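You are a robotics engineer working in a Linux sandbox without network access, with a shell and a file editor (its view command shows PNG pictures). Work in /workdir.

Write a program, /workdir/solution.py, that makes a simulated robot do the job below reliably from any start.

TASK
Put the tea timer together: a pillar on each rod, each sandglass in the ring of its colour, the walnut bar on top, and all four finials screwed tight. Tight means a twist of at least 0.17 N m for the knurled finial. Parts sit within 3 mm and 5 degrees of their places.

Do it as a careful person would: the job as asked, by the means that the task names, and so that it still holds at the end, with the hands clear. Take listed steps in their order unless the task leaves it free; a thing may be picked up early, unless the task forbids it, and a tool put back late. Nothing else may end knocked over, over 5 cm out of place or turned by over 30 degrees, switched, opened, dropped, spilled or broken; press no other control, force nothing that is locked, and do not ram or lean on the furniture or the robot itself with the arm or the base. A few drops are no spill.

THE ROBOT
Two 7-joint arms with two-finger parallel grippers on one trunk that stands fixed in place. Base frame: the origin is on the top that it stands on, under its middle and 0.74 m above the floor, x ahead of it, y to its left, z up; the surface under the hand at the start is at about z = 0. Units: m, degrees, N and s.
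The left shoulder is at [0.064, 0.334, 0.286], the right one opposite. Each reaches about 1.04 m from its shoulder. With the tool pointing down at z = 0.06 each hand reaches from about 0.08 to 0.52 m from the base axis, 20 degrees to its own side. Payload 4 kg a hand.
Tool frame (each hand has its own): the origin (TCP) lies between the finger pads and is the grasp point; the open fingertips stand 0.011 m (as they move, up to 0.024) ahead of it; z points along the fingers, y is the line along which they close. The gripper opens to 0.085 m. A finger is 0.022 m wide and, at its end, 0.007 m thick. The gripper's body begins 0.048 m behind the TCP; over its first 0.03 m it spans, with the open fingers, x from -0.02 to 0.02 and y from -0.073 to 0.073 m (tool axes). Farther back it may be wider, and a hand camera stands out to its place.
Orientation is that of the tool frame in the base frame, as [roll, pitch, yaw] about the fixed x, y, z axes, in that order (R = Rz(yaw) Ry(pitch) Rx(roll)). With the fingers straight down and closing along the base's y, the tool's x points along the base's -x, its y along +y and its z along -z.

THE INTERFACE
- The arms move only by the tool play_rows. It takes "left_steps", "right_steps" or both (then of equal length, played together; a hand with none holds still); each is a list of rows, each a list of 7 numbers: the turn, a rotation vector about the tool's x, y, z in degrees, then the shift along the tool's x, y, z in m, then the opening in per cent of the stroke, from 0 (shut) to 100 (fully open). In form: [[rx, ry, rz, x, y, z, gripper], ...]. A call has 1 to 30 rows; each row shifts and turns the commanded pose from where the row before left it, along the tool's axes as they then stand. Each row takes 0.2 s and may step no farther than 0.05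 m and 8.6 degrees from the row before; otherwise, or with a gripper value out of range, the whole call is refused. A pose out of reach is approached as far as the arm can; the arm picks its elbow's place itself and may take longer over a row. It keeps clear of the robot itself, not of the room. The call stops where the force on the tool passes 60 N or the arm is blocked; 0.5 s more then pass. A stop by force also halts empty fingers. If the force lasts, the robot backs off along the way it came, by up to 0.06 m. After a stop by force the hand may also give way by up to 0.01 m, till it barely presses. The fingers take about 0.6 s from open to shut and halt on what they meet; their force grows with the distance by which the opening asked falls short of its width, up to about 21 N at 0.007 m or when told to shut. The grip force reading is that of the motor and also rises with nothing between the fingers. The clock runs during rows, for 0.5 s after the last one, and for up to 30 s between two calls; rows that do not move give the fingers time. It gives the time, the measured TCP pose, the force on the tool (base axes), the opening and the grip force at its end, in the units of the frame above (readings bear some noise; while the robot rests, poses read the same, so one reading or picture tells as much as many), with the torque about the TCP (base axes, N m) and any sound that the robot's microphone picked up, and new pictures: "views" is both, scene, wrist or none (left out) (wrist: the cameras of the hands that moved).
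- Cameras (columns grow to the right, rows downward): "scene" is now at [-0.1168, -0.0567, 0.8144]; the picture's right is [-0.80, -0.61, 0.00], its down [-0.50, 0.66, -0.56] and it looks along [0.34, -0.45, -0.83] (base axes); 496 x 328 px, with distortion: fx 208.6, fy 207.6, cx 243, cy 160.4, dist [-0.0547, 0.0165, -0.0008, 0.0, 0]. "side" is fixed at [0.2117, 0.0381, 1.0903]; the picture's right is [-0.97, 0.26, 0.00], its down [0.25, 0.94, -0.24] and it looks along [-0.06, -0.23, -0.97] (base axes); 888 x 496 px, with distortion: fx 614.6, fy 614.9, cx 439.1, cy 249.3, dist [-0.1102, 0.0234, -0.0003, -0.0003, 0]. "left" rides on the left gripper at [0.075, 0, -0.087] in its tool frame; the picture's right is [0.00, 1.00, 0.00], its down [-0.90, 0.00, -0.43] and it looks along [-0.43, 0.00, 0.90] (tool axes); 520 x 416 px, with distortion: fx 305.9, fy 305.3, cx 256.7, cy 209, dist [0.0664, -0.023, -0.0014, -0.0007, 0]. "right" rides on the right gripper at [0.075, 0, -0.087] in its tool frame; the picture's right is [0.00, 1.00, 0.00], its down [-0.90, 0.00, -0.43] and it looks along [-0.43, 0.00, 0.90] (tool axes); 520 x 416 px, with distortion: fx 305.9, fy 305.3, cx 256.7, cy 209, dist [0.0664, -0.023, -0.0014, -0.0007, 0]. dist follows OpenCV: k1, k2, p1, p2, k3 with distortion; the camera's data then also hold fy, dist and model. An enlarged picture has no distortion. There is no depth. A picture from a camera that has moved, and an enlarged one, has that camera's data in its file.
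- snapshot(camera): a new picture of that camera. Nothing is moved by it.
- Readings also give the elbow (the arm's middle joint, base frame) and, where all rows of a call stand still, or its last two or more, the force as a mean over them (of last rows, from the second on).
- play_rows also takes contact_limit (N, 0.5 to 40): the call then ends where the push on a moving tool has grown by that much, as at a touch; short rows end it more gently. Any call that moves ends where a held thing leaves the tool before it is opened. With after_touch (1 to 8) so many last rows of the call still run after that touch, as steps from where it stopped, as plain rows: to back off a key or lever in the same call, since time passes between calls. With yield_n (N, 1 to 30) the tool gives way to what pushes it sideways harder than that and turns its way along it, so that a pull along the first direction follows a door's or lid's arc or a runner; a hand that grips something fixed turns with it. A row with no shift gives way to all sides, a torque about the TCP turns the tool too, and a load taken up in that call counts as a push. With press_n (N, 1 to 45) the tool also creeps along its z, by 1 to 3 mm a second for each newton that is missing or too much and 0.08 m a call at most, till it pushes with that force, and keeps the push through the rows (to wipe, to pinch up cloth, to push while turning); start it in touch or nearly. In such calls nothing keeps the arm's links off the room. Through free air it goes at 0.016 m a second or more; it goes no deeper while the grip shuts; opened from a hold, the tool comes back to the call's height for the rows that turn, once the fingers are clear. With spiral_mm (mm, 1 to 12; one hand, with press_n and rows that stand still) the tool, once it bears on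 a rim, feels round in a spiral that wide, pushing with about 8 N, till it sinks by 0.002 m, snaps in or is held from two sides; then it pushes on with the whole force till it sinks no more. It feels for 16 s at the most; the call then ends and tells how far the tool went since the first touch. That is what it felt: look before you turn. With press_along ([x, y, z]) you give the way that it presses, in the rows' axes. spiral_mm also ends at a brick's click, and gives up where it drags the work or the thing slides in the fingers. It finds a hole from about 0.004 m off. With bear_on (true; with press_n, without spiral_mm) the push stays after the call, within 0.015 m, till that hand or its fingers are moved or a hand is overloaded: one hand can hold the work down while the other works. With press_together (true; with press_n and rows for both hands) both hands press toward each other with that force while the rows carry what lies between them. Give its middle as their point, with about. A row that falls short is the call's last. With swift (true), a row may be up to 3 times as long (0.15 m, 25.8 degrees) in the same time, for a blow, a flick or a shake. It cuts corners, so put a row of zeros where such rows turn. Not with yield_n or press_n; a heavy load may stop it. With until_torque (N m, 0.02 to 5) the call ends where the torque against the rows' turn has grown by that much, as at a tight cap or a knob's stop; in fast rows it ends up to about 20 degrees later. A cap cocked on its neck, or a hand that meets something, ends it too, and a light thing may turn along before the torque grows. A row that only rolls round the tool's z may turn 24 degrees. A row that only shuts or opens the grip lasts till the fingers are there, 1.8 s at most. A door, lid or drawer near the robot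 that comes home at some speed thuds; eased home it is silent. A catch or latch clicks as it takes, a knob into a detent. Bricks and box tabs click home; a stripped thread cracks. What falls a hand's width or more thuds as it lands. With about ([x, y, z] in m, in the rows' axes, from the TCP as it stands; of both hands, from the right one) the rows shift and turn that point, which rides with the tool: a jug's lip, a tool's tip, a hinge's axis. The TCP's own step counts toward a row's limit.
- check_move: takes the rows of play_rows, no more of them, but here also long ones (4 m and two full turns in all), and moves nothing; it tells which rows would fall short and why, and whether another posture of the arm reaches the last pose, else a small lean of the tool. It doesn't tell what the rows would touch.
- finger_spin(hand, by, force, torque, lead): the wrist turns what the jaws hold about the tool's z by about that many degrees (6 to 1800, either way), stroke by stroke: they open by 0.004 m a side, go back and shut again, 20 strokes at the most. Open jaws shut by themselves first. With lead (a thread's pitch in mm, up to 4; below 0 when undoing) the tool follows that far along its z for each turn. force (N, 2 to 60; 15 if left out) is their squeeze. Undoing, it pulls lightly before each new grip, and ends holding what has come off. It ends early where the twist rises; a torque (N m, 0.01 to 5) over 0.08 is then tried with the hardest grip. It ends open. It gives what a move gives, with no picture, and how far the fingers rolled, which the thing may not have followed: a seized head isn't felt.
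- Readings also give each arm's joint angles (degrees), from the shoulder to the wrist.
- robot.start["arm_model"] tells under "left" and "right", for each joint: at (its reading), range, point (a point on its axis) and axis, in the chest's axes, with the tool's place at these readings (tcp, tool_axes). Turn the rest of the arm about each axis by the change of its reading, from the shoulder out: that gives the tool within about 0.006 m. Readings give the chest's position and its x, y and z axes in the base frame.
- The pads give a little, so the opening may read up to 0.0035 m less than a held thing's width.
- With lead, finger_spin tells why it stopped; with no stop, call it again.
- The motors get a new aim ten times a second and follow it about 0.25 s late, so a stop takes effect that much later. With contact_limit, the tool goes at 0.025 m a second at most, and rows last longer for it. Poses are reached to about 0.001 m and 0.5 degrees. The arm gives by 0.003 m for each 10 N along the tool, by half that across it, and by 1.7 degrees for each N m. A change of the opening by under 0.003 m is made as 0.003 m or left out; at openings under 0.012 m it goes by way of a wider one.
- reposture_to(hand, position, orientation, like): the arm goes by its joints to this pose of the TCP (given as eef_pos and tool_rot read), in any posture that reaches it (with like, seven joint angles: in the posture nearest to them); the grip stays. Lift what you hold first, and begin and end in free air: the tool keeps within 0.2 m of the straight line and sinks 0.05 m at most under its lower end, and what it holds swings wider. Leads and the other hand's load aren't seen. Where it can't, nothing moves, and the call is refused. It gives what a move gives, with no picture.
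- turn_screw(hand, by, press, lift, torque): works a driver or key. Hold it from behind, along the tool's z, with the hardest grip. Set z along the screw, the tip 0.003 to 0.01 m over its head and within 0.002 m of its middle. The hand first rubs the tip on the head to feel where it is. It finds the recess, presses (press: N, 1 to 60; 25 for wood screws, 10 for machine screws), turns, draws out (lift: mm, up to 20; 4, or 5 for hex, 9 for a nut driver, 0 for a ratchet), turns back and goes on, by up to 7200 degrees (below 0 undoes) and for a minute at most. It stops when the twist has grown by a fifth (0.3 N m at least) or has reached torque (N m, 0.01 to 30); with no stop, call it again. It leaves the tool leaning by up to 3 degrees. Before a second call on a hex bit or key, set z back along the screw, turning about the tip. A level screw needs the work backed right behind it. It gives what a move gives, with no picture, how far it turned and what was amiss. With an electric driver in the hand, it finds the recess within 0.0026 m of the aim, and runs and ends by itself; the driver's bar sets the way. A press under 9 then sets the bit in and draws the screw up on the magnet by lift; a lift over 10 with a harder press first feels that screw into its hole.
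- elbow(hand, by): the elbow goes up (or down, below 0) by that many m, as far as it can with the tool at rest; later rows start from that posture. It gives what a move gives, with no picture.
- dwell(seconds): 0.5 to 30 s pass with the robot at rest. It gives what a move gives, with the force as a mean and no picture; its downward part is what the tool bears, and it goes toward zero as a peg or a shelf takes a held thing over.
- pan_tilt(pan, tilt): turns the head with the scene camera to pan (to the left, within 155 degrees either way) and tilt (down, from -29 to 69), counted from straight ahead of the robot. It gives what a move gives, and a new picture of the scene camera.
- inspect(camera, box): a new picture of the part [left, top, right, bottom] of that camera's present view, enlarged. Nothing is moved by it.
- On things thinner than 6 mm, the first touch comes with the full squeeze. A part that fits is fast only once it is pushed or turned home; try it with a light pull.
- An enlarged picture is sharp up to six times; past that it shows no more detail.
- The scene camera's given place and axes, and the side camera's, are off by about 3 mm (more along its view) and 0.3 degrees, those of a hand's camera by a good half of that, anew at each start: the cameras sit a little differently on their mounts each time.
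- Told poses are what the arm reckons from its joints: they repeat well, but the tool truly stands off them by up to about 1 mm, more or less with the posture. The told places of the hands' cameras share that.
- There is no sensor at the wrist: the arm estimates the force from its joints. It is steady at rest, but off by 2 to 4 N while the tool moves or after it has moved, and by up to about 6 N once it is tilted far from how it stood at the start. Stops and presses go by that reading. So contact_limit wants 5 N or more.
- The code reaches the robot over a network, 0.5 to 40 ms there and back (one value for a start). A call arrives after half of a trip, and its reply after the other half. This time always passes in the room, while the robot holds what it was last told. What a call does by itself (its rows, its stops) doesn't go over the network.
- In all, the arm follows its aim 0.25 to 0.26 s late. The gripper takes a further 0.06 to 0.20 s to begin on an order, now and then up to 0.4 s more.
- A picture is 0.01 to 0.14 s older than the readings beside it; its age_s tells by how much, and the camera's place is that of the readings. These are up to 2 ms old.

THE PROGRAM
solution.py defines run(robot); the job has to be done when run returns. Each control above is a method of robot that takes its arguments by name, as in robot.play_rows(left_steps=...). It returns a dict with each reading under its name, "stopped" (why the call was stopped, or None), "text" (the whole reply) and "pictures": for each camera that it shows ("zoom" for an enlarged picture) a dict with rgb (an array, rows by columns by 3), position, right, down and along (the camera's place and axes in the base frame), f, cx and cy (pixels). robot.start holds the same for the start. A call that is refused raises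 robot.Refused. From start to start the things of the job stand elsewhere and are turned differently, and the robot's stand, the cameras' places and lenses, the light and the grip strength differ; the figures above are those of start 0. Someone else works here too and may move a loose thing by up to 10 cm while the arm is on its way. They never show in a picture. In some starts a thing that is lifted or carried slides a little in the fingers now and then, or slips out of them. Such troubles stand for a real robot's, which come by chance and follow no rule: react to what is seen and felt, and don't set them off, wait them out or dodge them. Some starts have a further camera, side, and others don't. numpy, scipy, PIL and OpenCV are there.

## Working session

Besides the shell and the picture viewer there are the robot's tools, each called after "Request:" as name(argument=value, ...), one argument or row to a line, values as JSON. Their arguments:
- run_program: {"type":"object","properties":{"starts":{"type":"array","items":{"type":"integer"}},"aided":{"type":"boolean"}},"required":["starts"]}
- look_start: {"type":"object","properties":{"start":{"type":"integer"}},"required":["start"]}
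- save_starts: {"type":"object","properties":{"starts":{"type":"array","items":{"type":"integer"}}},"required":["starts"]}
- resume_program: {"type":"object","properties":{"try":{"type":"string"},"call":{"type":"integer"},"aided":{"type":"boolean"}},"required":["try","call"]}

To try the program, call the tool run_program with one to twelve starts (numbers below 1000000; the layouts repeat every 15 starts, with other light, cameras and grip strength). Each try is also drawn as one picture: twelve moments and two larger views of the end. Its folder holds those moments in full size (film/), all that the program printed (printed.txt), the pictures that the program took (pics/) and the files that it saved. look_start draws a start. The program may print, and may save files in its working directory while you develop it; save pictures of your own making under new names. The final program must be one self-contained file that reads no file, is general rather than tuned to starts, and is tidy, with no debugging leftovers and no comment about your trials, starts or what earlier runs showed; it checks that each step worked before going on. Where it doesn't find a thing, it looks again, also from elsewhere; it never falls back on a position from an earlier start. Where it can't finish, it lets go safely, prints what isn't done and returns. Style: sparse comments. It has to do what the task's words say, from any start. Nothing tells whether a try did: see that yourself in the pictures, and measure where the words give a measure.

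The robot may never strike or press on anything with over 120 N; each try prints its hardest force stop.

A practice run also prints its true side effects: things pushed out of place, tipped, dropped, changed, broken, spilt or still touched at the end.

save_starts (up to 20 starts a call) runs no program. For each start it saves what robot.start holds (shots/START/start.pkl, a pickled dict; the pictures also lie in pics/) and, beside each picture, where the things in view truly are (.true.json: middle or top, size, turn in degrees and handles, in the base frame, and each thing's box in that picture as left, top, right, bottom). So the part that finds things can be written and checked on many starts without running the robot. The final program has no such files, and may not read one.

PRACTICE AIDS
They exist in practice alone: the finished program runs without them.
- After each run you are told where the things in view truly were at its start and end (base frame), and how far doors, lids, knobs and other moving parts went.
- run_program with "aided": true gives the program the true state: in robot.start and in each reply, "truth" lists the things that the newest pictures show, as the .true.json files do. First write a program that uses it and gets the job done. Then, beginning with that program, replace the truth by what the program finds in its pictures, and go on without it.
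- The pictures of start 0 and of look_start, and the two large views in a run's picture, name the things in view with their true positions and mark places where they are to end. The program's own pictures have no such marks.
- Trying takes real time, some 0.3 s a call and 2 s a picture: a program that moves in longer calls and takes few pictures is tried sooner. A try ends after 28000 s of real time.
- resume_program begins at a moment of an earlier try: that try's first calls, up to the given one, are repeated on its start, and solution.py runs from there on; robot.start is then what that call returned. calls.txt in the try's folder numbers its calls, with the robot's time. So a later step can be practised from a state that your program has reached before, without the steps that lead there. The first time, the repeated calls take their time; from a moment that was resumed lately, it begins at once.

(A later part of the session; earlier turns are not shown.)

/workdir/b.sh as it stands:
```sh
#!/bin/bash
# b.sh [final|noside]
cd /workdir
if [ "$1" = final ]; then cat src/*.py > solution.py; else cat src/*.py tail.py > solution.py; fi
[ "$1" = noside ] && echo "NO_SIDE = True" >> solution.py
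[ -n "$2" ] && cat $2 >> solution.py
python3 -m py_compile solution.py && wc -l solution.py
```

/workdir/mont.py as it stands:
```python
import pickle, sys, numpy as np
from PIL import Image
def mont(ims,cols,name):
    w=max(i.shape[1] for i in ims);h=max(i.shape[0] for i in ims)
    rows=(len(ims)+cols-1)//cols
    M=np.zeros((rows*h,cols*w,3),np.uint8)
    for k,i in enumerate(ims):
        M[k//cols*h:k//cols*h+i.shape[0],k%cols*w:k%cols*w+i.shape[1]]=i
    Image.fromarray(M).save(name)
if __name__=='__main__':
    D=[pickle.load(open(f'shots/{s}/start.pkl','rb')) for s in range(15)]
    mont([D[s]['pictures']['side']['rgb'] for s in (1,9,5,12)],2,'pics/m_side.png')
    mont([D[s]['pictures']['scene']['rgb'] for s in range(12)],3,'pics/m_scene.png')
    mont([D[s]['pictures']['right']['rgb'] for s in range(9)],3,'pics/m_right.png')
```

```bash
cd /workdir && cat src/g_job.py
```

```text
# ---------------------------------------------------------------- the job

@dataclass(eq=False)
class Slot:
    """A part's place on the base, and how far above it the part first meets its rod or ring."""
    kind: str
    colour: str
    seat: tuple
    mouth: float
    thing: Thing | None = None
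    done: bool = False

    @property
    def name(self):
        return Thing(self.kind, None, self.colour).name


def tool_for(kind, pose, grasp, near):
    """Of the tool poses that go with a thing's pose and a grasp, the nearest to the given one."""
    tools = Space.spins(kind, pose) @ inverse(grasp)
    return tools[np.abs(tools - near).sum((1, 2)).argmin()]


class Job:
    def __init__(self, robot):
        self.space = Space([Arm(name, robot.start) for name in ("left", "right")], robot.start)
        self.drive = Driver(robot, self.space)
        self.eyes = Eyes(self.drive)
        self.base = None
        self.slots = [Slot("pillar", "", (x, 0, SLAB[2]), ROD_TIP - SLAB[2]) for x in RODS]
        self.slots += [Slot("glass", hue, (x, 0, SLAB[2] - SEAT_DEPTH), SEAT_DEPTH) for hue, x in RINGS.items()]
        self.slots += [Slot("bar", "", (0, 0, BAR_SEAT), ROD_TIP - BAR_SEAT)]
        self.slots += [Slot("finial", "", (x, 0, THREAD_START), ROD_TIP - THREAD_START) for x in RODS]

    def assemble(self):
        self.eyes.search()
        if not self.eyes.known("base"):
            raise Trouble("the base was not found")
        self.base = self.eyes.known("base")[0]
        for arm in self.space.arms:
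            with suppress(Blocked):
                self.eyes.calibrate(arm, self.base)
        trouble, setbacks = None, 0
        for _ in range(90):
            try:
                if trouble:
                    self.recover(trouble)
                    trouble = None
                if not self.advance():
                    return
            except Trouble as error:
                trouble, setbacks = error, setbacks + 1
                if setbacks > 20:
                    raise

    def advance(self):
        """Does the next step; tells whether there was one."""
        self.adopt()
        pending = [slot for slot in self.slots if not slot.done]
        slots = [slot for slot in pending if slot.kind == pending[0].kind]
        if not slots:
            return False
        for slot in slots:
            if slot.thing:
                self.screw(slot)
                return True
        if len(self.loose(slots[0].kind)) < len(slots):
            self.eyes.search()
            if self.adopt():
                return True
        if slots[0].kind == "bar":
            self.check_glasses()
        loose = self.loose(slots[0].kind)
        if not loose:
            raise Trouble(f"no {slots[0].name} was found")
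        self.move_one(loose, slots)
        return True

    def move_one(self, loose, slots):
        """Brings one of the parts nearer to its slot, a fallen one first, making room for it if need be."""
        fallen = [thing for thing in loose if not thing.upright][:1]
        first = (fallen or loose)[0]
        choice = self.choose(fallen or loose, slots)
        if not choice and self.shove(first, surely=True):
            return
        choice = choice or self.set_aside(first) or fallen and self.choose(loose, slots)
        if not choice:
            if self.shove(first, surely=False):
                return
            raise Trouble(f"no way was found to bring a {first.name} to its place")
        thing, plan, slot, spot = choice
        if self.take(thing, plan):
            self.put(plan.arm, slot, spot)
            self.space.refused.clear()

    def loose(self, kind):
        return [thing for thing in self.eyes.known(kind) if thing.support is not self.base]

    def seat(self, slot, thing):
        thing.pose, thing.support = self.goal(slot), self.base
        slot.thing, slot.done = thing, slot.kind != "finial"

    def adopt(self):
        """Counts loose parts that are seen in their places as put there; tells whether there were any."""
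        pairs = [(slot, thing) for slot in self.slots if not slot.thing for thing in self.loose(slot.kind)
                 if thing.colour == slot.colour and thing.upright and np.linalg.norm(thing.at - self.goal(slot)[:3, 3]) < 0.003]
        for pair in pairs:
            self.seat(*pair)
        self.base.colour = "" if self.loose("bar") or not self.eyes.known("bar") else "walnut"
        return bool(pairs)

    def goal(self, slot):
        return self.base.pose @ frame(slot.seat)

    def choose(self, loose, slots):
        """The part to move next and the way to do it, with its slot or else a spot to take it from again; or None."""
        plans = {}
        for thing in loose:
            fitting = [slot for slot in slots if slot.colour == thing.colour]
            ways = self.space.transfers(thing, [self.goal(slot) for slot in fitting])
            plans.update({(thing, slot): way for slot, way in zip(fitting, ways)})
        costs = np.array([[getattr(plans.get((thing, slot), Transfer), "cost", 50) for slot in slots] for thing in loose])
        pairs = [(loose[i], slots[j]) for i, j in zip(*linear_sum_assignment(costs))]
        options = [(plans[pair].cost, pair[0], plans[pair], pair[1], None) for pair in pairs if plans.get(pair)]
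        limit = min([option[0] for option in options], default=np.inf) - 2
        for thing, slot in plans if limit > 2 else []:
            if (thing, slot) in pairs or thing.colour:
                options += self.relays(thing, self.goal(slot), limit)
        return min(options, key=lambda option: option[0])[1:] if options else None

    def relays(self, thing, goal, limit):
        """The ways to bring a thing to a bare spot from which it can go to the goal, or where it is more upright."""
        spots = self.eyes.ground.clearings(self.space, thing, (thing.at + goal[:3, 3]) / 2, 20)
        options = []
        for spot, first in zip(spots, self.space.transfers(thing, spots, limit)):
            if first and first.cost < limit:
                second = self.space.transfers(replace(thing, pose=spot), [goal], limit - first.cost)[0]
                onward = second.cost if second else 12 if spot[2, 2] > thing.pose[2, 2] + 0.3 else 30
                if first.cost + onward < limit and (second or not thing.upright):
                    limit = first.cost + onward
                    options.append((limit + 2, thing, first, None, spot))
        return options

    def set_aside(self, thing):
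        """A sandglass that stands close by the thing, with a way to bring it to a spot farther off; or None."""
        gaps = {glass: ball_distance(balls_of(glass), balls_of(thing)) for glass in self.loose("glass") if glass is not thing}
        for glass in sorted(gaps, key=gaps.get):
            if glass.upright and gaps[glass] < 0.09:
                spots = [spot for spot in self.eyes.ground.clearings(self.space, glass, glass.at, 20)
                         if np.linalg.norm(spot[:3, 3] - thing.middle) > 0.18]
                options = [(plan, spot) for plan, spot in zip(self.space.transfers(glass, spots), spots) if plan]
                if options:
                    plan, spot = min(options, key=lambda option: option[0].cost)
                    return glass, plan, None, spot
        return None

    def shove(self, thing, surely):
        """Pushes a hemmed-in part to where it can surely be gripped, or else has more room; tells whether it did."""
        drive, space, pose = self.drive, self.space, thing.pose
        best, limit, would_topple = None, np.inf, thing.upright and thing.kind in ("pillar", "glass")
        for arm, stop, way in [] if would_topple else sorted(space.shoves(thing), key=lambda shove: shove[1].cost):
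            thing.pose = shifted(pose, way)
            if stop.cost < limit and self.eyes.ground.holds(thing, 0.04):
                regrip = space.transfers(thing, [thing.pose], min(20, limit - stop.cost))[0]
                room = space.thing_gap(balls_of(thing)[:, None], space.solids([thing]) + space.feet).clip(max=0.06).mean()
                hope = np.inf if surely else 40 - 150 * room - 50 * np.linalg.norm(way)
                cost = stop.cost + (regrip.cost if regrip else hope)
                if cost < limit:
                    best, limit = (arm, stop, way), cost
        thing.pose = pose
        if best:
            arm, stop, way = best
            drive.grip(arm, 0)
            self.approach(arm, stop)
            drive.glide(arm, stop.poses[1:3])
            drive.follow(arm, stop.poses[3:], 0.005, touch=9)
            drive.follow(arm, [shifted(drive.aim[arm], -0.005 * unit(way))])
            thing.pose = shifted(pose, way)
            drive.lose(thing)
            self.take_stock()
        return best is not None

    def approach(self, arm, stop):
        """Goes to the top of a stop's way; a way that the arm cannot take is not planned again."""
        try:
            self.drive.travel(arm, stop.poses)
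            if not self.drive.can_follow(arm, stop.poses[1:]):
                raise Blocked(f"the {arm.name} arm cannot go down there")
        except Blocked:
            self.space.refused.append((arm, stop.poses[0]))
            raise

    def take(self, thing, plan):
        """Picks the thing up; tells whether it was where the plan had it."""
        drive, eyes, arm, poses = self.drive, self.eyes, plan.arm, plan.pick.poses
        drive.grip(arm, open_gap(thing.kind))
        self.approach(arm, plan.pick)
        view = eyes.snapshot(arm.name)
        eyes.review(view)
        if not eyes.track(view, thing):
            self.space.refused.append((arm, poses[0]))
            self.doubt(thing, view)
            return False
        tool = tool_for(thing.kind, thing.pose, plan.grasp, poses[-1])
        if strayed(tool, poses[-1], 0.004):
            return False
        drive.glide(arm, shifted(poses[1:-1], tool[:3, 3] - poses[-1, :3, 3]))
        is_there = eyes.track(eyes.snapshot(arm.name), thing)
        closer = tool_for(thing.kind, thing.pose, plan.grasp, tool)
        if not is_there or strayed(closer, tool, 0.003):
            if not is_there:
                self.space.refused.append((arm, poses[0]))
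            drive.follow(arm, poses[-2::-1])
            return False
        for _ in range(2):
            if drive.follow(arm, [closer], 0.005, touch=8):
                break
        if np.linalg.norm(drive.miss(arm, closer)) > 0.003:
            self.space.refused.append((arm, poses[0]))
            raise Trouble(f"something was in the way to the {thing.name}", thing)
        drive.settle(arm, closer, 0.0006)
        drive.grip(arm, 0)
        drive.check_width(arm, thing.kind, thing)
        grasp = inverse(drive.tool(arm)) @ closer @ plan.grasp
        grasp[1, 3], thing.support = 0.0, None
        drive.held[arm] = thing, grasp
        if not drive.follow(arm, shifted(poses[-2::-1], closer[:3, 3] - poses[-1, :3, 3])):
            raise Trouble(f"the {thing.name} would not come up")
        if not eyes.gauge(arm, eyes.snapshot(arm.name)):
            raise Trouble(f"the {thing.name} does not sit in the fingers as it should", thing)
        return True

    def doubt(self, thing, view):
        """Looks for a thing from elsewhere; one that is not there is struck off and searched for."""
        other = self.eyes.look_at(thing.middle, [view.eye])
        if not (other and self.eyes.track(other, thing)):
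            self.drive.lose(thing)
            self.eyes.search()

    def sight_base(self, arm):
        """Measures the base from the hand, stepping aside if the load hides it."""
        drive, eyes, here = self.drive, self.eyes, self.drive.aim[arm]
        if drive.held[arm][0].kind != "bar" and eyes.track(eyes.snapshot(arm.name), self.base):
            return
        asides = shifted(here, np.outer([-0.09, 0.09], here[:3, 1]))
        costs = self.space.pose_cost(arm, asides[:, None], drive.gap(arm), self.space.solids([drive.held[arm][0]]))
        for aside in asides[np.argsort(costs)[:np.isfinite(costs).sum()]]:
            drive.travel(arm, np.array([aside, here]))
            is_seen = eyes.track(eyes.snapshot(arm.name), self.base)
            drive.follow(arm, [here])
            if is_seen:
                return
        raise Trouble("the base is not where it was")

    def bring(self, arm, slot, spot):
        """Carries the held thing over its slot or spot; returns the way down and a function for the tool's last pose."""
        drive, thing = self.drive, self.drive.held[arm][0]

        def goal():
            return self.goal(slot) if slot else spot

        def end():
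            return tool_for(thing.kind, goal(), drive.held[arm][1], stop.poses[-1])

        for _ in range(4):
            for stop in self.space.places(arm, thing, drive.held[arm][1], goal())[:1]:
                with suppress(Blocked):
                    self.approach(arm, stop)
                    if slot:
                        self.sight_base(arm)
                    self.eyes.gauge(arm, self.eyes.snapshot(arm.name))
                    if not strayed(end(), stop.poses[-1], 0.006):
                        return stop.poses, end
        raise Trouble(f"the {thing.name} could not be brought over its place")

    def put(self, arm, slot, spot=None):
        """Sets the held thing into its slot, or else down on the spot."""
        drive, thing = self.drive, self.drive.held[arm][0]
        poses, end = self.bring(arm, slot, spot)
        self.insert(arm, end, slot.mouth if slot else 0.0)
        drive.release(arm, open_gap(thing.kind))
        if slot:
            self.seat(slot, thing)
        else:
            thing.pose = spot
        drive.follow(arm, shifted(poses[-2::-1], -drive.miss(arm, poses[-1]) * [1, 1, 0]))
        view = self.eyes.snapshot(arm.name)
        if slot:
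            self.confirm([slot], view)
        elif not self.eyes.track(view, thing):
            self.doubt(thing, view)

    def insert(self, arm, end, mouth):
        """Lowers the held thing until it rests with the tool at end(), measuring anew before each attempt."""
        drive, eyes, thing = self.drive, self.eyes, self.drive.held[arm][0]
        for attempt in range(4):
            over = shifted(end(), (mouth + 0.005) * UP)
            drive.glide(arm, [over])
            view = eyes.snapshot(arm.name)
            eyes.gauge(arm, view)
            if mouth and thing.kind != "bar":
                eyes.track(view, self.base)
            if strayed(shifted(end(), (mouth + 0.005) * UP), over, 0.006):
                continue
            seat = end()
            drive.glide(arm, [shifted(seat, (mouth + 0.003) * UP)])
            trim = drive.settle(arm, shifted(seat, (mouth + 0.003) * UP)) * [1, 1, 0]
            if self.lower(arm, shifted(seat, trim)) < (SEATED if mouth else 0.004 * (1 + attempt)):
                return
            if attempt and mouth:
                drive.feel_in(arm)
                if self.lower(arm, shifted(seat, -drive.miss(arm, seat) * [1, 1, 0])) < SEATED:
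                    return
        raise Trouble(f"the {thing.name} would not go into its place", thing)

    def lower(self, arm, seat):
        """Goes down by touch; returns how far above the seat it ended."""
        left = np.inf
        for _ in range(3):
            self.drive.follow(arm, [shifted(seat, -0.005 * UP)], 0.003, touch=6)
            before, left = left, -self.drive.miss(arm, seat)[2]
            if left < SEATED or before - left < 0.001:
                break
        return left

    def confirm(self, slots, view=None):
        """Checks in pictures that the parts are in their places; those that are not are struck off."""
        eyes, tried = self.eyes, []
        while slots and len(tried) < 3:
            view = view or eyes.look_at(np.mean([slot.thing.middle for slot in slots], 0), tried)
            if not view:
                break
            eyes.track(view, self.base)
            slots, tried, view = [slot for slot in slots if not eyes.shows(view, slot.thing)], tried + [view.eye], None
        for slot in slots:
            self.drive.lose(slot.thing)
            slot.thing, slot.done = None, False
        if slots:
            raise Trouble(f"the {slots[0].name} is not in its place")

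    def check_glasses(self):
        """The sandglasses can be knocked over until the bar is on."""
        if not self.base.colour:
            self.confirm([slot for slot in self.slots if slot.kind == "glass" and slot.done])

    def screw(self, slot):
        """Runs a finial down its rod, one stroke of the wrist at a time, and tightens it."""
        drive, finial = self.drive, slot.thing
        arm, stop, stroke = min(((arm, *self.space.wrenches(arm, finial)) for arm in self.space.arms),
                                key=lambda option: option[1].cost + np.linalg.norm(drive.miss(option[0], option[1].poses[0])))
        if not np.isfinite(stop.cost):
            raise Trouble("no hand can turn the finial")
        drive.grip(arm, open_gap("finial"))
        planned = finial.at
        self.approach(arm, stop)
        if not self.eyes.track(self.eyes.snapshot(arm.name), self.base):
            raise Trouble("the base is not where it was")
        if np.linalg.norm(finial.at - planned) > 0.004:
            return
        pose = shifted(stop.poses[-1], finial.at - planned)
        drive.glide(arm, [pose])
        drive.settle(arm, pose)
        pose = shifted(drive.aim[arm], (FINIAL_SEAT - finial.at[2]) * UP)
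        while (thread := finial.at[2] - FINIAL_SEAT) > 0.0001:
            drive.wind(arm, shifted(pose, thread * UP), stroke)
            finial.pose = shifted(finial.pose, -min(PITCH * stroke / (2 * np.pi), thread) * UP)
        self.tighten(arm, pose, stroke)
        drive.follow(arm, [shifted(drive.aim[arm], 0.05 * UP)])
        slot.done = True

    def tighten(self, arm, pose, stroke):
        """Twists until the torque is felt, then as far as the pads hold. Weak ones bite better with their tips on the bar."""
        drive = self.drive
        for torque in TORQUES:
            is_tight = any(drive.twist(arm, pose, stroke, torque) for _ in range(int(7 / stroke) + 1))
            for _ in range(1 if is_tight else 2):
                drive.wind(arm, pose, stroke, 0.0035 * (not is_tight or drive.squeeze.get(arm, 0) < 33))
            if is_tight:
                return
        raise Trouble("a finial does not get tight")

    def let_go(self):
        """Sets down whatever is held and takes the hands up out of the things."""
        drive = self.drive
        for arm in self.space.arms:
            if arm not in drive.held and drive.opening[arm] == 0:
                drive.grip(arm, drive.gap(arm) + 0.012)
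            drive.rise(arm)
        for arm, (thing, _) in list(drive.held.items()):
            for spot in self.eyes.ground.clearings(self.space, thing, thing.at, 8):
                if arm in drive.held:
                    with suppress(Trouble):
                        self.put(arm, None, spot)

    def take_stock(self):
        self.let_go()
        self.eyes.search()
        self.adopt()
        self.check_glasses()

    def recover(self, trouble):
        self.let_go()
        if trouble.suspect in self.space.things and not self.drive.held:
            self.drive.lose(trouble.suspect)
        if self.drive.mishap is not None or not isinstance(trouble, Blocked):
            self.take_stock()

    def undone(self):
        return [slot.name for slot in self.slots if not slot.done]


def run(robot):
    job = Job(robot)
    try:
        job.assemble()
    except Trouble as trouble:
        print("Stopped:", trouble)
    finally:
        with suppress(Trouble):
            job.let_go()
    print("Not done: " + ", ".join(job.undone()) if job.undone() else "The tea timer is put together.")
```

```bash
cd /workdir && cp -r src src_025 && ./b.sh final && cat tail.py && cat x3.py && cat dv.py && cat ed.py
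```

```text
2100 solution.py


# ================================================================ DEV TAIL
import pickle, time, traceback, functools
np.set_printoptions(precision=4, suppress=True, linewidth=200)
LOG = open('log.txt', 'w'); SHOTS = []; DEV = dict(n=0, depth=0, tag='', truth=None, job=None, events=[])
def log(*a): print('  ' * DEV['depth'] + ' '.join(str(x) for x in a), file=LOG, flush=True)
def event(*a): DEV['events'].append(f"{DEV['n']}:" + ' '.join(str(x) for x in a)); log('EVENT', *a)
def brief(x):
    if isinstance(x, Thing): return f"<{x.name} {x.at.round(4)} tilt {np.degrees(np.arccos(np.clip(x.pose[2,2],-1,1))):.1f} yaw {np.degrees(heading(x.pose)):.1f} sc {x.score:.2f}/{x.seen:.2f}>"
    if isinstance(x, Arm): return x.name
    if isinstance(x, Transfer): return f"plan({x.arm.name},cost {x.cost:.1f},lean {np.degrees(np.arccos(-x.pick.poses[-1][2,2].clip(-1,1))):.0f})"
    if isinstance(x, Stop): return f"stop({x.poses[-1][:3,3].round(3)},cost {x.cost:.1f})"
    if isinstance(x, Slot): return f"slot({x.kind},{x.seat[0]})"
    if isinstance(x, View): return f"view{getattr(x,'no','')}"
    if isinstance(x, np.ndarray): return str(x[..., :3, 3].reshape(-1, 3)[-1].round(4)) if x.shape[-2:] == (4, 4) else str(x.round(4)) if x.size < 8 else '[..]'
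    if isinstance(x, (list, tuple)): return '(' + ', '.join(map(brief, x[:6])) + ')'
    if isinstance(x, float): return f'{x:.4f}'
    return '' if callable(x) else str(x)
def traced(owner, name, opening=True, show=lambda r: True):
    f = owner[name] if isinstance(owner, dict) else getattr(owner, name)
    def g(*a, **k):
        args = ', '.join(brief(x) for x in a[0 if isinstance(owner, dict) else 1:]); t0 = time.process_time()
        if opening: log(f'> {name}({args})')
        DEV['depth'] += 1; old = DEV['tag']; DEV['tag'] = name
        try: r = f(*a, **k)
        except Trouble as e:
            DEV['depth'] -= 1; log(f'< {name} raised {e!r}')
            if not getattr(e, 'told', 0): e.told = 1; event(type(e).__name__, str(e)[:110])
            raise
        finally: DEV['tag'] = old
        DEV['depth'] -= 1; dt = time.process_time() - t0
        if (r is not None or not opening) and show(r): log(f"< {name}{'' if opening else '('+args+')'} = {brief(r)}" + (f' [{dt:.1f}s]' if dt > 1 else ''))
        return r
    if isinstance(owner, dict): owner[name] = g
    else: setattr(owner, name, g)
_call = Driver.call
def call(s, control, **a):
    try: r = _call(s, control, **a)
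    except Blocked as e: log('REFUSED', control, a if control != 'play_rows' else '', e); raise
    DEV['n'] += 1
    h = 'left' if ('left_steps' in a or a.get('hand') == 'left') else 'right'
    ex = [l for l in r['text'].split('\n') if not l.startswith(('time_s', 'left_', 'right_', 'chest', 'head', 'left joints', 'right joints'))]
    if 'left_eef_pos' in r:
        log(DEV['n'], control, h[0], r['time_s'], r[h + '_eef_pos'], r[h + '_tool_rot'], 'F', r[h + '_ft_force'], 'T', r[h + '_torque'][2], 'gap', r[h + '_finger_gap'], 'gf', r[h + '_gripper_force'], {k: round(float(v), 2) for k, v in a.items() if k in ('contact_limit', 'by', 'torque', 'spiral_mm')} or '', ex or '', r[h + '_joint angles'] if control in ('reposture_to', 'finger_spin') else '')
        if 'spiral_mm' in a: event('spiral')
    elif control == 'check_move' and 'short' in r['text']: log(DEV['n'], control, ex)
    if r.get('truth') is not None: DEV['truth'] = r['truth']
    return r
Driver.call = call
_view = Eyes.view
def view(s, camera, picture):
    v = _view(s, camera, picture); v.no = len(SHOTS); d = s.drive
    ok, jpg = cv2.imencode('.jpg', np.ascontiguousarray(picture['rgb'][..., ::-1]), [cv2.IMWRITE_JPEG_QUALITY, 94, cv2.IMWRITE_JPEG_SAMPLING_FACTOR, cv2.IMWRITE_JPEG_SAMPLING_FACTOR_444])
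    SHOTS.append(dict(n=DEV['n'], tag=DEV['tag'], camera=camera, png=jpg, pic={k: x for k, x in picture.items() if k != 'rgb'}, balls=v.balls, solids=v.solids, gain=np.median(s.gains[camera], 0), correction=s.corrections[camera].copy(), truth=DEV['truth'],
        things=[(t.kind, t.pose.copy(), t.colour) for t in s.space.things], held={a.name: (t.kind, t.colour, g) for a, (t, g) in d.held.items()}, tools={a.name: d.tool(a) for a in s.space.arms}))
    log(f"view{v.no} call {DEV['n']} {camera}"); return v
Eyes.view = view
_track = Eyes.track
def track(s, v, t):
    before = t.pose; f = refit(v, t, s.space.solids([t]), 0.004); r = _track(s, v, t); d = t.at - before[:3, 3]
    log(f"track {t.name} {r} sc {f.score:.2f}/{f.seen:.2f} at {t.at.round(4)} d {(d*1e3).round(1)} tilt {np.degrees(np.arccos(t.pose[2,2].clip(-1,1))):.1f}" + (f" yaw {np.degrees(heading(t.pose)):.2f}" if t.kind in ('base', 'bar', 'holder') else ''))
    if np.linalg.norm(d) > 0.015: event('moved', t.name, before[:3, 3].round(3), d.round(3))
    return r
Eyes.track = track
_gauge = Eyes.gauge
def gauge(s, arm, v):
    t, g0 = s.drive.held[arm]; r = _gauge(s, arm, v); g = s.drive.held[arm][1]; f = rated(v, t, s.space.solids([t]))
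    d = (g - g0)[:3, 3] * 1e3; rot = np.degrees(Rotation.from_matrix(g[:3, :3] @ g0[:3, :3].T).as_rotvec())
    log(f"gauge {t.name} {r} sc {f.score:.2f}/{f.seen:.2f} foot {(g[:3,3]*1e3).round(1)} d {d.round(1)} rot {rot.round(1)}")
    if np.linalg.norm(d) > 2.5 or np.abs(rot).max() > 3 or not r: event('gauge', t.name, r, d.round(1), rot.round(0))
    return r
Eyes.gauge = gauge
_cal = Eyes.calibrate
def calibrate(s, arm, base):
    _cal(s, arm, base); c = s.corrections[arm.name]; log('correction', arm.name, (c[:3, 3] * 1e3).round(2), np.degrees(Rotation.from_matrix(c[:3, :3]).as_rotvec()).round(2), brief(base))
Eyes.calibrate = calibrate
_take_in = Eyes.take_in
def take_in(s, v):
    old = list(s.space.things); t0 = time.process_time(); _take_in(s, v)
    for t in s.space.things:
        if t not in old: log('NEW', brief(t))
    log('missing', s.missing(), 'clutter', s.space.clutter.n, f'[{time.process_time()-t0:.1f}s]')
Eyes.take_in = take_in
_lower = Job.lower
def lower(s, arm, seat):
    r = _lower(s, arm, seat); log('lowered', r, (s.drive.miss(arm, seat) * -1e3).round(1))
    if r > SEATED: event('jam', s.drive.held[arm][0].name, round(-s.drive.miss(arm, seat)[2] * 1e3, 1))
    return r
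Job.lower = lower
def true_yaw(d, arm):
    if DEV['truth'] is None: return ''
    T = _call(d, 'snapshot', camera=arm.name).get('truth') or []; DEV['n'] += 1; p = d.tool(arm)[:3, 3]
    return [(t['yaw'], t['centre'][2]) for t in T if 'finial' in t['name'] and np.hypot(*(p - t['centre'])[:2]) < 0.02] + [t['yaw'] for t in T if 'timer base' in t['name']]
_twist, _wind = Driver.twist, Driver.wind
def twist(s, arm, pose, angle, torque):
    a = true_yaw(s, arm); r = _twist(s, arm, pose, angle, torque); log('TWIST', arm.name, torque, r, round(s.reading['fingers rolled']), a, true_yaw(s, arm)); DEV['tw'] = DEV.get('tw', '') + (f'{torque} ' if r else '.'); return r
def wind(s, arm, pose, angle, dip=0.0):
    _wind(s, arm, pose, angle, dip)
    if dip: log('PRESSED', true_yaw(s, arm))
Driver.twist, Driver.wind = twist, wind
for n in ('choose', 'take', 'put', 'insert', 'confirm', 'screw', 'doubt', 'sight_base', 'recover', 'let_go', 'approach', 'shove', 'set_aside'): traced(Job, n)
for n in ('search', 'look_at', 'calibrate', 'rummage'): traced(Eyes, n)
_unearth, _piece = unearth, Eyes.piece_together
def unearth(*a):
    DEV['un'] = _unearth(*a); return DEV['un']
def piece_together(s, views, thing, near):
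    t0 = time.process_time(); n = len(s.space.things); DEV['un'] = []; _piece(s, views, thing, near)
    r = s.space.things[-1] if len(s.space.things) > n else max(DEV['un'], key=lambda t: t.score, default=None)
    log('UNEARTH', thing.name, [v.no for v in views], near.round(3), 'YES' if len(s.space.things) > n else 'no', r and f"sc {r.score:.2f} tilt {np.degrees(np.arccos(r.pose[2,2].clip(-1,1))):.0f}", true_near(r.middle if r else near, thing.kind))
Eyes.piece_together = piece_together
def true_near(p, kind):
    T = [t for t in DEV['truth'] or [] if {'glass': 'sandglass', 'bar': 'top bar', 'pillar': 'brass pillar'}.get(kind, kind) in t['name']]
    t = min(T, key=lambda t: np.linalg.norm(p - t['centre']), default=None)
    return t and f"true {t['centre']} tilt {t['tilt']} yaw {t['yaw']} err {((p - t['centre']) * 1e3).round(0)}"

for n in ('park',): traced(Driver, n)
traced(Driver, 'way_to', False, lambda r: r is None or len(r) > 2)
_recover, _choose = Job.recover, Job.choose
def recover(s, t):
    DEV['rec'] = DEV.get('rec', 0) + 1
    if DEV['rec'] > MAX_REC or s.drive.reading['time_s'] > 3600: raise KeyError('DEV GUARD ' + str(t))
    _recover(s, t)
def choose(s, loose, slots):
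    DEV['ch'] = DEV.get('ch', 0) + 1
    if DEV['ch'] > MAX_CH: raise KeyError('DEV GUARD too many choices')
    return _choose(s, loose, slots)
Job.recover, Job.choose, MAX_REC, MAX_CH = recover, choose, 8, 36
_run = run
def run(robot):
    if NO_SIDE: robot.start['pictures'].pop('side', None)
    try: _run(robot)
    except Exception: log(traceback.format_exc()); print(traceback.format_exc()[-700:])
    finally:
        pickle.dump(SHOTS, open('shots.pkl', 'wb')); print('calls', DEV['n'], 'cpu', round(time.process_time()), DEV.get('tw', '')); print('; '.join(DEV['events'])[:700])
NO_SIDE = False

# ---- DEV: deliberate drops, to practise finding and picking up fallen parts
CHANCE, MAX_REC, MAX_CH, MAX_T = dict(pillar=.5, glass=.5, bar=.6, finial=.45), 60, 200, 3300
_bring, _advance, _screw, _follow, _recover2 = Job.bring, Job.advance, Job.screw, Driver.follow, Job.recover
DEV.update(drops=[], given_up=[], fails=0)
def rng_of(d):
    if 'rng' not in DEV: DEV['rng'] = np.random.default_rng(int(d.robot.start['pictures']['scene']['rgb'].sum()))
    return DEV['rng']
def drop(d, arm, way, note):
    t = d.held[arm][0]; d.opening[arm] = 100 * (WIDTH[t.kind] + 0.008) / STROKE; g = d.held.pop(arm)
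    _follow(d, arm, [shifted(d.aim[arm], way)]); d.held[arm] = g; d.grip(arm, 0); log('EVENT INJECT', t.name, note, d.tool(arm)[:3, 3].round(2))
    DEV['drops'].append(t.kind[0]); DEV['fails'] = 0; d.check_hold(arm)
def follow(d, arm, poses, *a, **k):
    if DEV['tag'] == 'take' and arm in d.held:
        rng = rng_of(d); DEV['due'] = rng.uniform() < CHANCE[d.held[arm][0].kind] * (0.5 if DEV.get('again') else 1); DEV['again'] = True
        if DEV['due'] and rng.uniform() < 0.3:
            DEV['due'] = False; _follow(d, arm, poses[:-1]); drop(d, arm, (poses[-1] - poses[-2])[:3, 3], 'lift')
    return _follow(d, arm, poses, *a, **k)
def bring(s, arm, slot, spot):
    d, t = s.drive, s.drive.held[arm][0]
    if slot and DEV.get('due'):
        DEV['due'] = False; u = np.clip(rng_of(d).uniform(0, 1.05), 0, 1)
        stop = s.space.places(arm, t, d.held[arm][1], s.goal(slot))[0]; d.make_room(arm, stop.poses)
        path = d.way_to(arm, arm.solve(stop.poses[0])[0])
        if path:
            Q = sweep(path); k = int(u * (len(Q) - 1))
            if k: d.go(arm, [Q[0]] + [q for q in path[1:-1] if np.abs(Q[:k] - q).sum(1).min() < 1e-9] + [Q[k]])
            way = (arm.forward(Q[min(k + 6, len(Q) - 1)])[2] - arm.forward(Q[k])[2])[:3, 3] * [1, 1, 0]
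            drop(d, arm, unit(way) * min(np.linalg.norm(way), .06), round(u, 2))
    r = _bring(s, arm, slot, spot)
    if slot: DEV['again'] = False
    return r
def screw(s, slot): slot.done = True
_loose = Job.loose
def loose(s, kind): return [t for t in _loose(s, kind) if t not in DEV['given_up']]
def recover(s, t):
    DEV['fails'] += 1
    if DEV['fails'] > 7 or DEV['fails'] > 2 and str(t).startswith('no '):
        pending = [x for x in s.slots if not x.done]; L = s.loose(pending[0].kind); bad = [x for x in L if not x.upright] or L[:len(L) == sum(x.kind == pending[0].kind for x in pending)]
        log('EVENT GIVEUP', t); DEV['drops'].append(f"!{DEV['n']}"); DEV['fails'] = 0; s.let_go()
        if pending[0].kind == 'bar': raise KeyError('bar given up')
        key = (bad[0].kind, bad[0].colour) if bad else [k for k in s.eyes.missing() if k[0] == pending[0].kind][0]
        if bad: DEV['given_up'].append(bad[0])
        else: WANTED[key] -= 1
        s.slots.remove([x for x in pending if (x.kind, x.colour) == key][-1]); s.drive.mishap = None
        return
    _recover2(s, t)
def assemble(s):
    s.eyes.search(); s.base = s.eyes.known("base")[0]
    for arm in s.space.arms: s.eyes.calibrate(arm, s.base)
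    trouble = None
    try:
        while s.drive.reading['time_s'] < MAX_T:
            try:
                if trouble: s.recover(trouble); trouble = None
                if not s.advance(): return
            except Trouble as e: trouble = e
    finally: print('DROPS', ' '.join(DEV['drops'])); DEV['events'][:] = []
Job.bring, Job.screw, Job.loose, Job.recover, Job.assemble, Driver.follow = bring, screw, loose, recover, assemble, follow
"""dev viewer: load(dir) -> list of shots; V(x) -> View; TH(x) -> things"""
from lib import *
def load(d): return pickle.load(open((d if d.startswith('/') else f'/workdir/runs/{d}')+'/shots.pkl','rb'))
def V(x): return View(dict(x['pic'],rgb=cv2.imdecode(x['png'],1)[...,::-1]),x['balls'],x['solids'],x['gain'],x['correction'])
def TH(x): return [Thing(k,p,c) for k,p,c in x['things']]
def save(ims,cols=2,out='pics/a.png'):
    h=max(i.shape[0] for i in ims); w=max(i.shape[1] for i in ims); rows=-(-len(ims)//cols); M=np.zeros((rows*h,cols*w,3),np.uint8)
    for k,i in enumerate(ims): M[k//cols*h:k//cols*h+i.shape[0],k%cols*w:k%cols*w+i.shape[1]]=i
    Image.fromarray(M).save('/workdir/'+out)
def main():
    S=load(sys.argv[1]); ims=[]
    for a in sys.argv[2:]:
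        mode=a.lstrip('0123456789-'); x=S[int(a[:len(a)-len(mode)])]; v=V(x)
        im=classes(v) if 'c' in mode else np.clip(v.rgb,0,255).astype(np.uint8) if 'r' in mode else draw(v,TH(x),k=2 if 'z' in mode else 1)
        if im.shape[1]>1100: im=cv2.resize(im,None,fx=1040/im.shape[1],fy=1040/im.shape[1],interpolation=cv2.INTER_AREA)
        ims.append(cv2.putText(np.ascontiguousarray(im),f"{a} {x['tag']} {x['camera']}",(4,14),0,.45,(255,255,0),1))
    save(ims,min(len(ims),3 if ims[0].shape[1]<600 else 2))
def rebuild(run,i,S=None):
    """Space and Ground as at shot i"""
    S=S or load(run); st=start(int(run.split('start')[1])%15); sp=Space([Arm(h,st) for h in('left','right')],st); g=Ground()
    mapped=[k for k in range(i+1) if S[k]['tag'] in('search','calibrate','rummage','look_at')]
    for k in mapped:
        v=V(S[k]); sp.things=TH(S[min(k+1,len(S)-1)])
        if S[k]['camera']=='side': g.reset()
        g.vote(v,sp.solids()); g.add(v,sp.solids()); sp.fence(sp.things,g.edges())
    sp.things=TH(S[i]); sp.clutter=KDTree(g.clutter(sp)); return sp,g
if __name__=='__main__': main()
def sub(f,a,b):
    f='/workdir/'+(f if '/' in f or f.endswith('.py') else {'a':'src/a_base.py','b':'src/b_arm.py','c':'src/c_plan.py','d':'src/d_drive.py','e':'src/e_sight.py','f':'src/f_eyes.py','g':'src/g_job.py'}[f])
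    s=open(f).read(); assert s.count(a)==1,(f,a,s.count(a)); open(f,'w').write(s.replace(a,b))
def span(f,a,b,new):
    """replace from the start of a up to (not including) b"""
    f='/workdir/'+(f if '/' in f or f.endswith('.py') else {'a':'src/a_base.py','b':'src/b_arm.py','c':'src/c_plan.py','d':'src/d_drive.py','e':'src/e_sight.py','f':'src/f_eyes.py','g':'src/g_job.py'}[f])
    s=open(f).read(); assert s.count(a)==1,(f,a,s.count(a)); i=s.index(a); j=s.index(b,i+1) if b else len(s); open(f,'w').write(s[:i]+new+s[j:])
```

Request:
run_program(
  starts=[57,58,59],
)

```text
start 57: the program ran to its end; ended at 1116 s after 690 calls; force stops 0; side effects: none; picture: runs/025_start57/film.png
truly, at the start (base frame, m): brass pillar middle [0.109, -0.194, 0.055], turned -49.0 degrees; brass pillar middle [0.153, -0.156, 0.055], turned -49.0 degrees; brass pillar middle [0.197, -0.118, 0.055], turned -49.0 degrees; brass pillar middle [0.24, -0.08, 0.055], turned -49.0 degrees; green sandglass middle [0.126, 0.041, 0.048], turned -60.0 degrees; yellow sandglass middle [-0.036, -0.193, 0.048], turned -42.0 degrees; red sandglass middle [0.075, -0.103, 0.048], turned -74.0 degrees; walnut top bar middle [0.512, -0.474, 0.021], turned -27.0 degrees; knurled finial middle [0.306, -0.524, 0.013], turned -7.0 degrees; knurled finial middle [0.362, -0.54, 0.013], turned -57.0 degrees; knurled finial middle [0.33, -0.454, 0.013], turned -11.0 degrees; knurled finial middle [0.246, -0.533, 0.013], turned -33.0 degrees; bar rest middle [0.512, -0.474, 0.007], turned -27.0 degrees; pillar holder middle [0.175, -0.137, 0.016], turned -49.0 degrees; marble timer base middle [0.251, -0.308, 0.067], turned -45.0 degrees
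truly, at the end (base frame, m): brass pillar middle [0.189, -0.242, 0.067], turned -94.0 degrees; brass pillar middle [0.231, -0.286, 0.067], turned -42.0 degrees; brass pillar middle [0.273, -0.329, 0.067], turned -110.0 degrees; brass pillar middle [0.316, -0.371, 0.067], turned -110.0 degrees; green sandglass middle [0.211, -0.264, 0.065], turned 29.0 degrees; yellow sandglass middle [0.253, -0.307, 0.065], turned 40.0 degrees; red sandglass middle [0.295, -0.349, 0.065], turned 165.0 degrees; walnut top bar middle [0.252, -0.307, 0.116], turned -45.0 degrees; knurled finial middle [0.273, -0.328, 0.135], turned -11.0 degrees; knurled finial middle [0.315, -0.371, 0.135], turned -46.0 degrees; knurled finial middle [0.231, -0.285, 0.135], turned 19.0 degrees; knurled finial middle [0.189, -0.242, 0.135], turned 44.0 degrees; marble timer base middle [0.252, -0.307, 0.067], turned -46.0 degrees; pillar holder middle [0.175, -0.137, 0.016], turned -49.0 degrees; bar rest middle [0.512, -0.474, 0.007], turned -27.0 degrees
The tea timer is put together.

start 58: the program ran to its end; ended at 1342 s after 794 calls; force stops 0; side effects: none; picture: runs/025_start58/film.png
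truly, at the start (base frame, m): brass pillar middle [0.049, 0.179, 0.055], turned -93.0 degrees; brass pillar middle [0.107, 0.176, 0.055], turned -93.0 degrees; brass pillar middle [0.165, 0.173, 0.055], turned -93.0 degrees; brass pillar middle [0.223, 0.171, 0.055], turned -93.0 degrees; green sandglass middle [0.221, 0.288, 0.048], turned -86.0 degrees; yellow sandglass middle [0.147, 0.255, 0.048], turned -53.0 degrees; red sandglass middle [0.209, 0.353, 0.048], turned -77.0 degrees; walnut top bar middle [0.192, -0.272, 0.021], turned -87.0 degrees; knurled finial middle [-0.013, -0.166, 0.013], turned -71.0 degrees; knurled finial middle [0.067, -0.24, 0.013], turned -113.0 degrees; knurled finial middle [-0.014, -0.101, 0.013], turned -97.0 degrees; knurled finial middle [0.115, -0.259, 0.013], turned -96.0 degrees; teak slat middle [0.335, 0.655, 0.021], turned -90.0 degrees; teak slat middle [0.26, 0.655, 0.021], turned -90.0 degrees; slat rest middle [0.26, 0.655, 0.007], turned -90.0 degrees; marble timer base middle [0.16, 0.005, 0.067], turned -90.0 degrees
truly, at the end (base frame, m): brass pillar middle [0.159, 0.096, 0.067], turned 108.0 degrees; brass pillar middle [0.156, 0.035, 0.067], turned -65.0 degrees; brass pillar middle [0.153, -0.085, 0.067], turned -87.0 degrees; brass pillar middle [0.154, -0.024, 0.067], turned -72.0 degrees; green sandglass middle [0.158, 0.065, 0.065], turned -111.0 degrees; yellow sandglass middle [0.155, 0.005, 0.065], turned 65.0 degrees; red sandglass middle [0.154, -0.055, 0.065], turned -176.0 degrees; walnut top bar middle [0.155, 0.004, 0.116], turned -92.0 degrees; knurled finial middle [0.157, 0.035, 0.135], turned 122.0 degrees; knurled finial middle [0.155, -0.025, 0.135], turned 110.0 degrees; knurled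 finial middle [0.159, 0.095, 0.135], turned -122.0 degrees; knurled finial middle [0.153, -0.085, 0.135], turned -169.0 degrees; marble timer base middle [0.156, 0.005, 0.067], turned -92.0 degrees; bar rest middle [0.192, -0.272, 0.007], turned -87.0 degrees; pillar holder middle [0.136, 0.175, 0.016], turned -93.0 degrees
The tea timer is put together.

start 59: the program ran to its end; ended at 1133 s after 683 calls; force stops 0; side effects: none; picture: runs/025_start59/film.png
truly, at the start (base frame, m): brass pillar middle [0.126, -0.175, 0.055], turned -44.0 degrees; brass pillar middle [0.166, -0.134, 0.055], turned -44.0 degrees; brass pillar middle [0.207, -0.092, 0.055], turned -44.0 degrees; brass pillar middle [0.247, -0.05, 0.055], turned -44.0 degrees; green sandglass middle [0.111, 0.031, 0.048], turned -67.0 degrees; yellow sandglass middle [0.022, -0.197, 0.048], turned -39.0 degrees; red sandglass middle [0.128, -0.035, 0.048], turned -79.0 degrees; walnut top bar middle [0.491, -0.453, 0.021], turned -17.0 degrees; knurled finial middle [0.261, -0.516, 0.013], turned -72.0 degrees; knurled finial middle [0.313, -0.614, 0.013], turned -50.0 degrees; knurled finial middle [0.332, -0.499, 0.013], turned -67.0 degrees; knurled finial middle [0.4, -0.579, 0.013], turned -65.0 degrees; bar rest middle [0.491, -0.453, 0.007], turned -17.0 degrees; marble timer base middle [0.251, -0.308, 0.067], turned -45.0 degrees; pillar holder middle [0.186, -0.113, 0.016], turned -44.0 degrees
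truly, at the end (base frame, m): brass pillar middle [0.188, -0.243, 0.067], turned -37.0 degrees; brass pillar middle [0.272, -0.329, 0.067], turned -104.0 degrees; brass pillar middle [0.316, -0.371, 0.067], turned -112.0 degrees; brass pillar middle [0.23, -0.286, 0.067], turned -52.0 degrees; green sandglass middle [0.209, -0.266, 0.065], turned -90.0 degrees; yellow sandglass middle [0.252, -0.307, 0.065], turned -9.0 degrees; red sandglass middle [0.295, -0.351, 0.065], turned -154.0 degrees; walnut top bar middle [0.252, -0.307, 0.116], turned -45.0 degrees; knurled finial middle [0.188, -0.244, 0.135], turned 6.0 degrees; knurled finial middle [0.273, -0.329, 0.135], turned -28.0 degrees; knurled finial middle [0.231, -0.286, 0.135], turned -31.0 degrees; knurled finial middle [0.315, -0.371, 0.135], turned -111.0 degrees; marble timer base middle [0.252, -0.307, 0.067], turned -45.0 degrees; pillar holder middle [0.186, -0.113, 0.016], turned -44.0 degrees; bar rest middle [0.491, -0.452, 0.007], turned -17.0 degrees; copper pipe middle [-0.152, 0.025, 0.108], turned -45.0 degrees
The tea timer is put together.
```

```bash
cd /workdir && cat t25.py && cat lib.py && ls runs | tail -30 && ls -la runs/024_start45 | head -20
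```

```text
from dv import *
run,i=sys.argv[1],int(sys.argv[2]); S=load(run); sp,g=rebuild(run,i,S); print(g.edges().round(3)); print(sp.bounds[32:],sp.normals[:,32:])
im=np.dstack([np.where(g.votes<0,200,0),np.where(g.votes>0,200,0),g.table()*120]).astype(np.uint8)[::-1,::-1]
ims=[cv2.resize(im,None,fx=2.7,fy=2.7,interpolation=0)]+[np.clip(V(S[int(k)]).rgb,0,255).astype(np.uint8) for k in sys.argv[3:]]
save([cv2.resize(x,None,fx=520/x.shape[1],fy=520/x.shape[1]) for x in ims],3)
import glob,pickle,json,re,sys,time
_src=''.join(open(f).read() for f in sorted(glob.glob('/workdir/src/*.py')))
open('/tmp/_all.py','w').write(_src)
exec(compile(_src,'/tmp/_all.py','exec'))
np.set_printoptions(precision=4,suppress=True,linewidth=170)
def start(s): return pickle.load(open(f'/workdir/shots/{s}/start.pkl','rb'))
from PIL import Image
from mont import mont
def shots(d):
    S=pickle.load(open(f'/workdir/runs/{d}/shots.pkl','rb'))
    F=sorted((f for f in glob.glob(f'/workdir/runs/{d}/pics/*.png') if '/000_' not in f),key=lambda f:int(f.split('/')[-1].split('_')[0]))
    for f,x in zip(F,S):
        for c,p in x['pic'].items():
            assert f.endswith(c+'.png'); x['file']=f; x['p']=p
    return S
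def pic(x):
    return dict(x['p'],rgb=np.array(Image.open(x['file']).convert('RGB')))
def from_truth(t):
    n=t['name']; p=frame((*t['centre'][:2],t['foot_top_z'][0]),turn(2,np.radians(t['yaw'])))
    if n=='brass pillar': return Thing('pillar',p)
    if 'sandglass' in n: return Thing('glass',p,n.split()[0])
    if 'finial' in n: return Thing('finial',p)
    if 'top bar' in n: return Thing('bar',p)
    if 'timer base' in n: return Thing('base',p)
    if n=='pillar holder': return Thing('holder',p@frame(rot=turn(2,np.pi/2)))
    if n=='bar rest': return Thing('rest',p)
def draw(view,things,solids=None,k=1):
    im=np.clip(view.rgb,0,255).astype(np.uint8); im=cv2.resize(im,None,fx=k,fy=k,interpolation=cv2.INTER_CUBIC)
    for t in things:
        if t.kind=='rest': continue
        m=Match(view,t,[s for o in (things if solids is None else solids) if o is not t and not(o.kind==t.kind and np.linalg.norm(o.at-t.at)<.012) for s in solids_of(o)],0)
        sup=(m.merits*np.exp(-.5*(m.offsets/max(.9,.0005*m.scale))**2)).max(1,initial=0)
        for (u,v),q,c in zip(m.pixels,sup,m.crease): cv2.circle(im,(int(((u+.5)*k-.5)*8),int(((v+.5)*k-.5)*8)),6,(0,255,255) if q>.5 and c else (0,255,0) if q>.5 else (255,0,255) if q>.15 else (255,0,0),-1,cv2.LINE_AA,3)
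    return im
def tool_of(r,h): return frame(r[h+'_eef_pos'],Rotation.from_euler('xyz',r[h+'_tool_rot'],degrees=True).as_matrix())
_G=np.stack(np.meshgrid(np.arange(0.0,0.5,0.01),np.arange(-0.6,0.5,0.01),[0]),-1).reshape(-1,3)
def mkview(p,cam,reading,arms,gain=None,corr=np.eye(4)):
    balls=[MAST[:-1]]; sol=list(TRUNK_SOLIDS)
    for a in arms:
        b=a.body(a.joints(reading),hand_balls(reading[a.name+'_finger_gap'])); balls+=[a.column]
        if a.name==cam: sol+=hand_solids(tool_of(reading,cam),reading[cam+'_finger_gap']); balls+=[b[0]]
        else: balls+=list(b)
    balls=np.concatenate(balls)
    if gain is None:
        gain=balance(p['rgb'])
    v=View(p,balls,sol,gain,corr); v.gain=gain; return v
class Run:
    def __init__(s,d):
        s.S=shots(d); n=int(d.split('start')[1]); s.st=start(n%15); s.arms=[Arm(h,s.st) for h in('left','right')]; s.gain={}
        for c in ('left','right','scene','side'):
            X=[x for x in s.S if x['args']['camera']==c][:12]
            s.gain[c]=np.median([balance(np.array(Image.open(f).convert('RGB'))) for f in glob.glob(f'/workdir/runs/{d}/pics/000_{c}.png')+[x['file'] for x in X if x['control']!='inspect']],0)
    def view(s,x,corr=np.eye(4)): c=x['args']['camera']; return mkview(pic(x),c,x['reading'],s.arms,s.gain[c],corr)
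    def things(s,x): return [t for t in map(from_truth,x['truth']) if t]
def layout(s):
    s%=15; T={}
    for f in glob.glob(f'/workdir/shots/{s}/pics/*.true.json'):
        for t in json.load(open(f))['things']: T[(t['name'],tuple(t['centre']))]=t
    out=[t for t in map(from_truth,T.values()) if t and t.kind not in('base','holder','rest')]
    P=[t for t in out if t.kind=='pillar']; bar=[t for t in out if t.kind=='bar'][0]
    b={1:(.16,.005,-90),8:(.16,.005,-90),11:(.16,.005,-90),13:(.16,.005,-90),9:(.16,-.095,-90)}.get(s,(.251,-.308,-45))
    return [Thing('base',frame((b[0],b[1],0),turn(2,np.radians(b[2])))),Thing('holder',frame(np.mean([t.at for t in P],0)*[1,1,0],P[0].pose[:3,:3]@turn(2,np.pi/2))),Thing('rest',shifted(bar.pose,-.014*UP))]+out
def classes(v):
    col={'red':(255,0,0),'walnut':(120,60,20),'wood':(0,150,200),'brass':(255,130,0),'yellow':(255,255,0),'green':(0,220,0),'table':(70,70,70)}
    im=np.zeros(v.rgb.shape)
    for h in ('table','wood','walnut','brass','yellow','red','green'):
        t=v.tinted(h)[...,None]; im=im*(1-t)+t*col[h]
    return im.astype(np.uint8)
019_start25
019_start26
019_start27
019_start29
020_start27
021_start27
022_start27
023_start30
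023_start31
023_start32
023_start33
023_start34
023_start35
023_start36
023_start37
023_start38
023_start39
023_start40
023_start41
024_start42
024_start43
024_start44
024_start45
024_start46
024_start47
024_start49
024_start54
025_start57
025_start58
025_start59
total 31704
drwxr-xr-x  4 agent agent     4096 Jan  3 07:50 .
drwxr-xr-x 72 agent agent     4096 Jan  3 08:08 ..
-rw-r--r--  1 agent agent    28901 Jan  1  1970 calls.txt
drwxr-xr-x  2 agent agent     4096 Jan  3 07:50 film
-rw-r--r--  1 agent agent  1348468 Jan  1  1970 film.png
-rw-r--r--  1 agent agent   304222 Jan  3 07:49 log.txt
drwxr-xr-x  2 agent agent    36864 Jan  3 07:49 pics
-rw-r--r--  1 agent agent      149 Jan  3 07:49 printed.txt
-rw-r--r--  1 agent agent 30589161 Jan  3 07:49 shots.pkl
-rw-r--r--  1 agent agent   118416 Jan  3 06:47 solution.py
```

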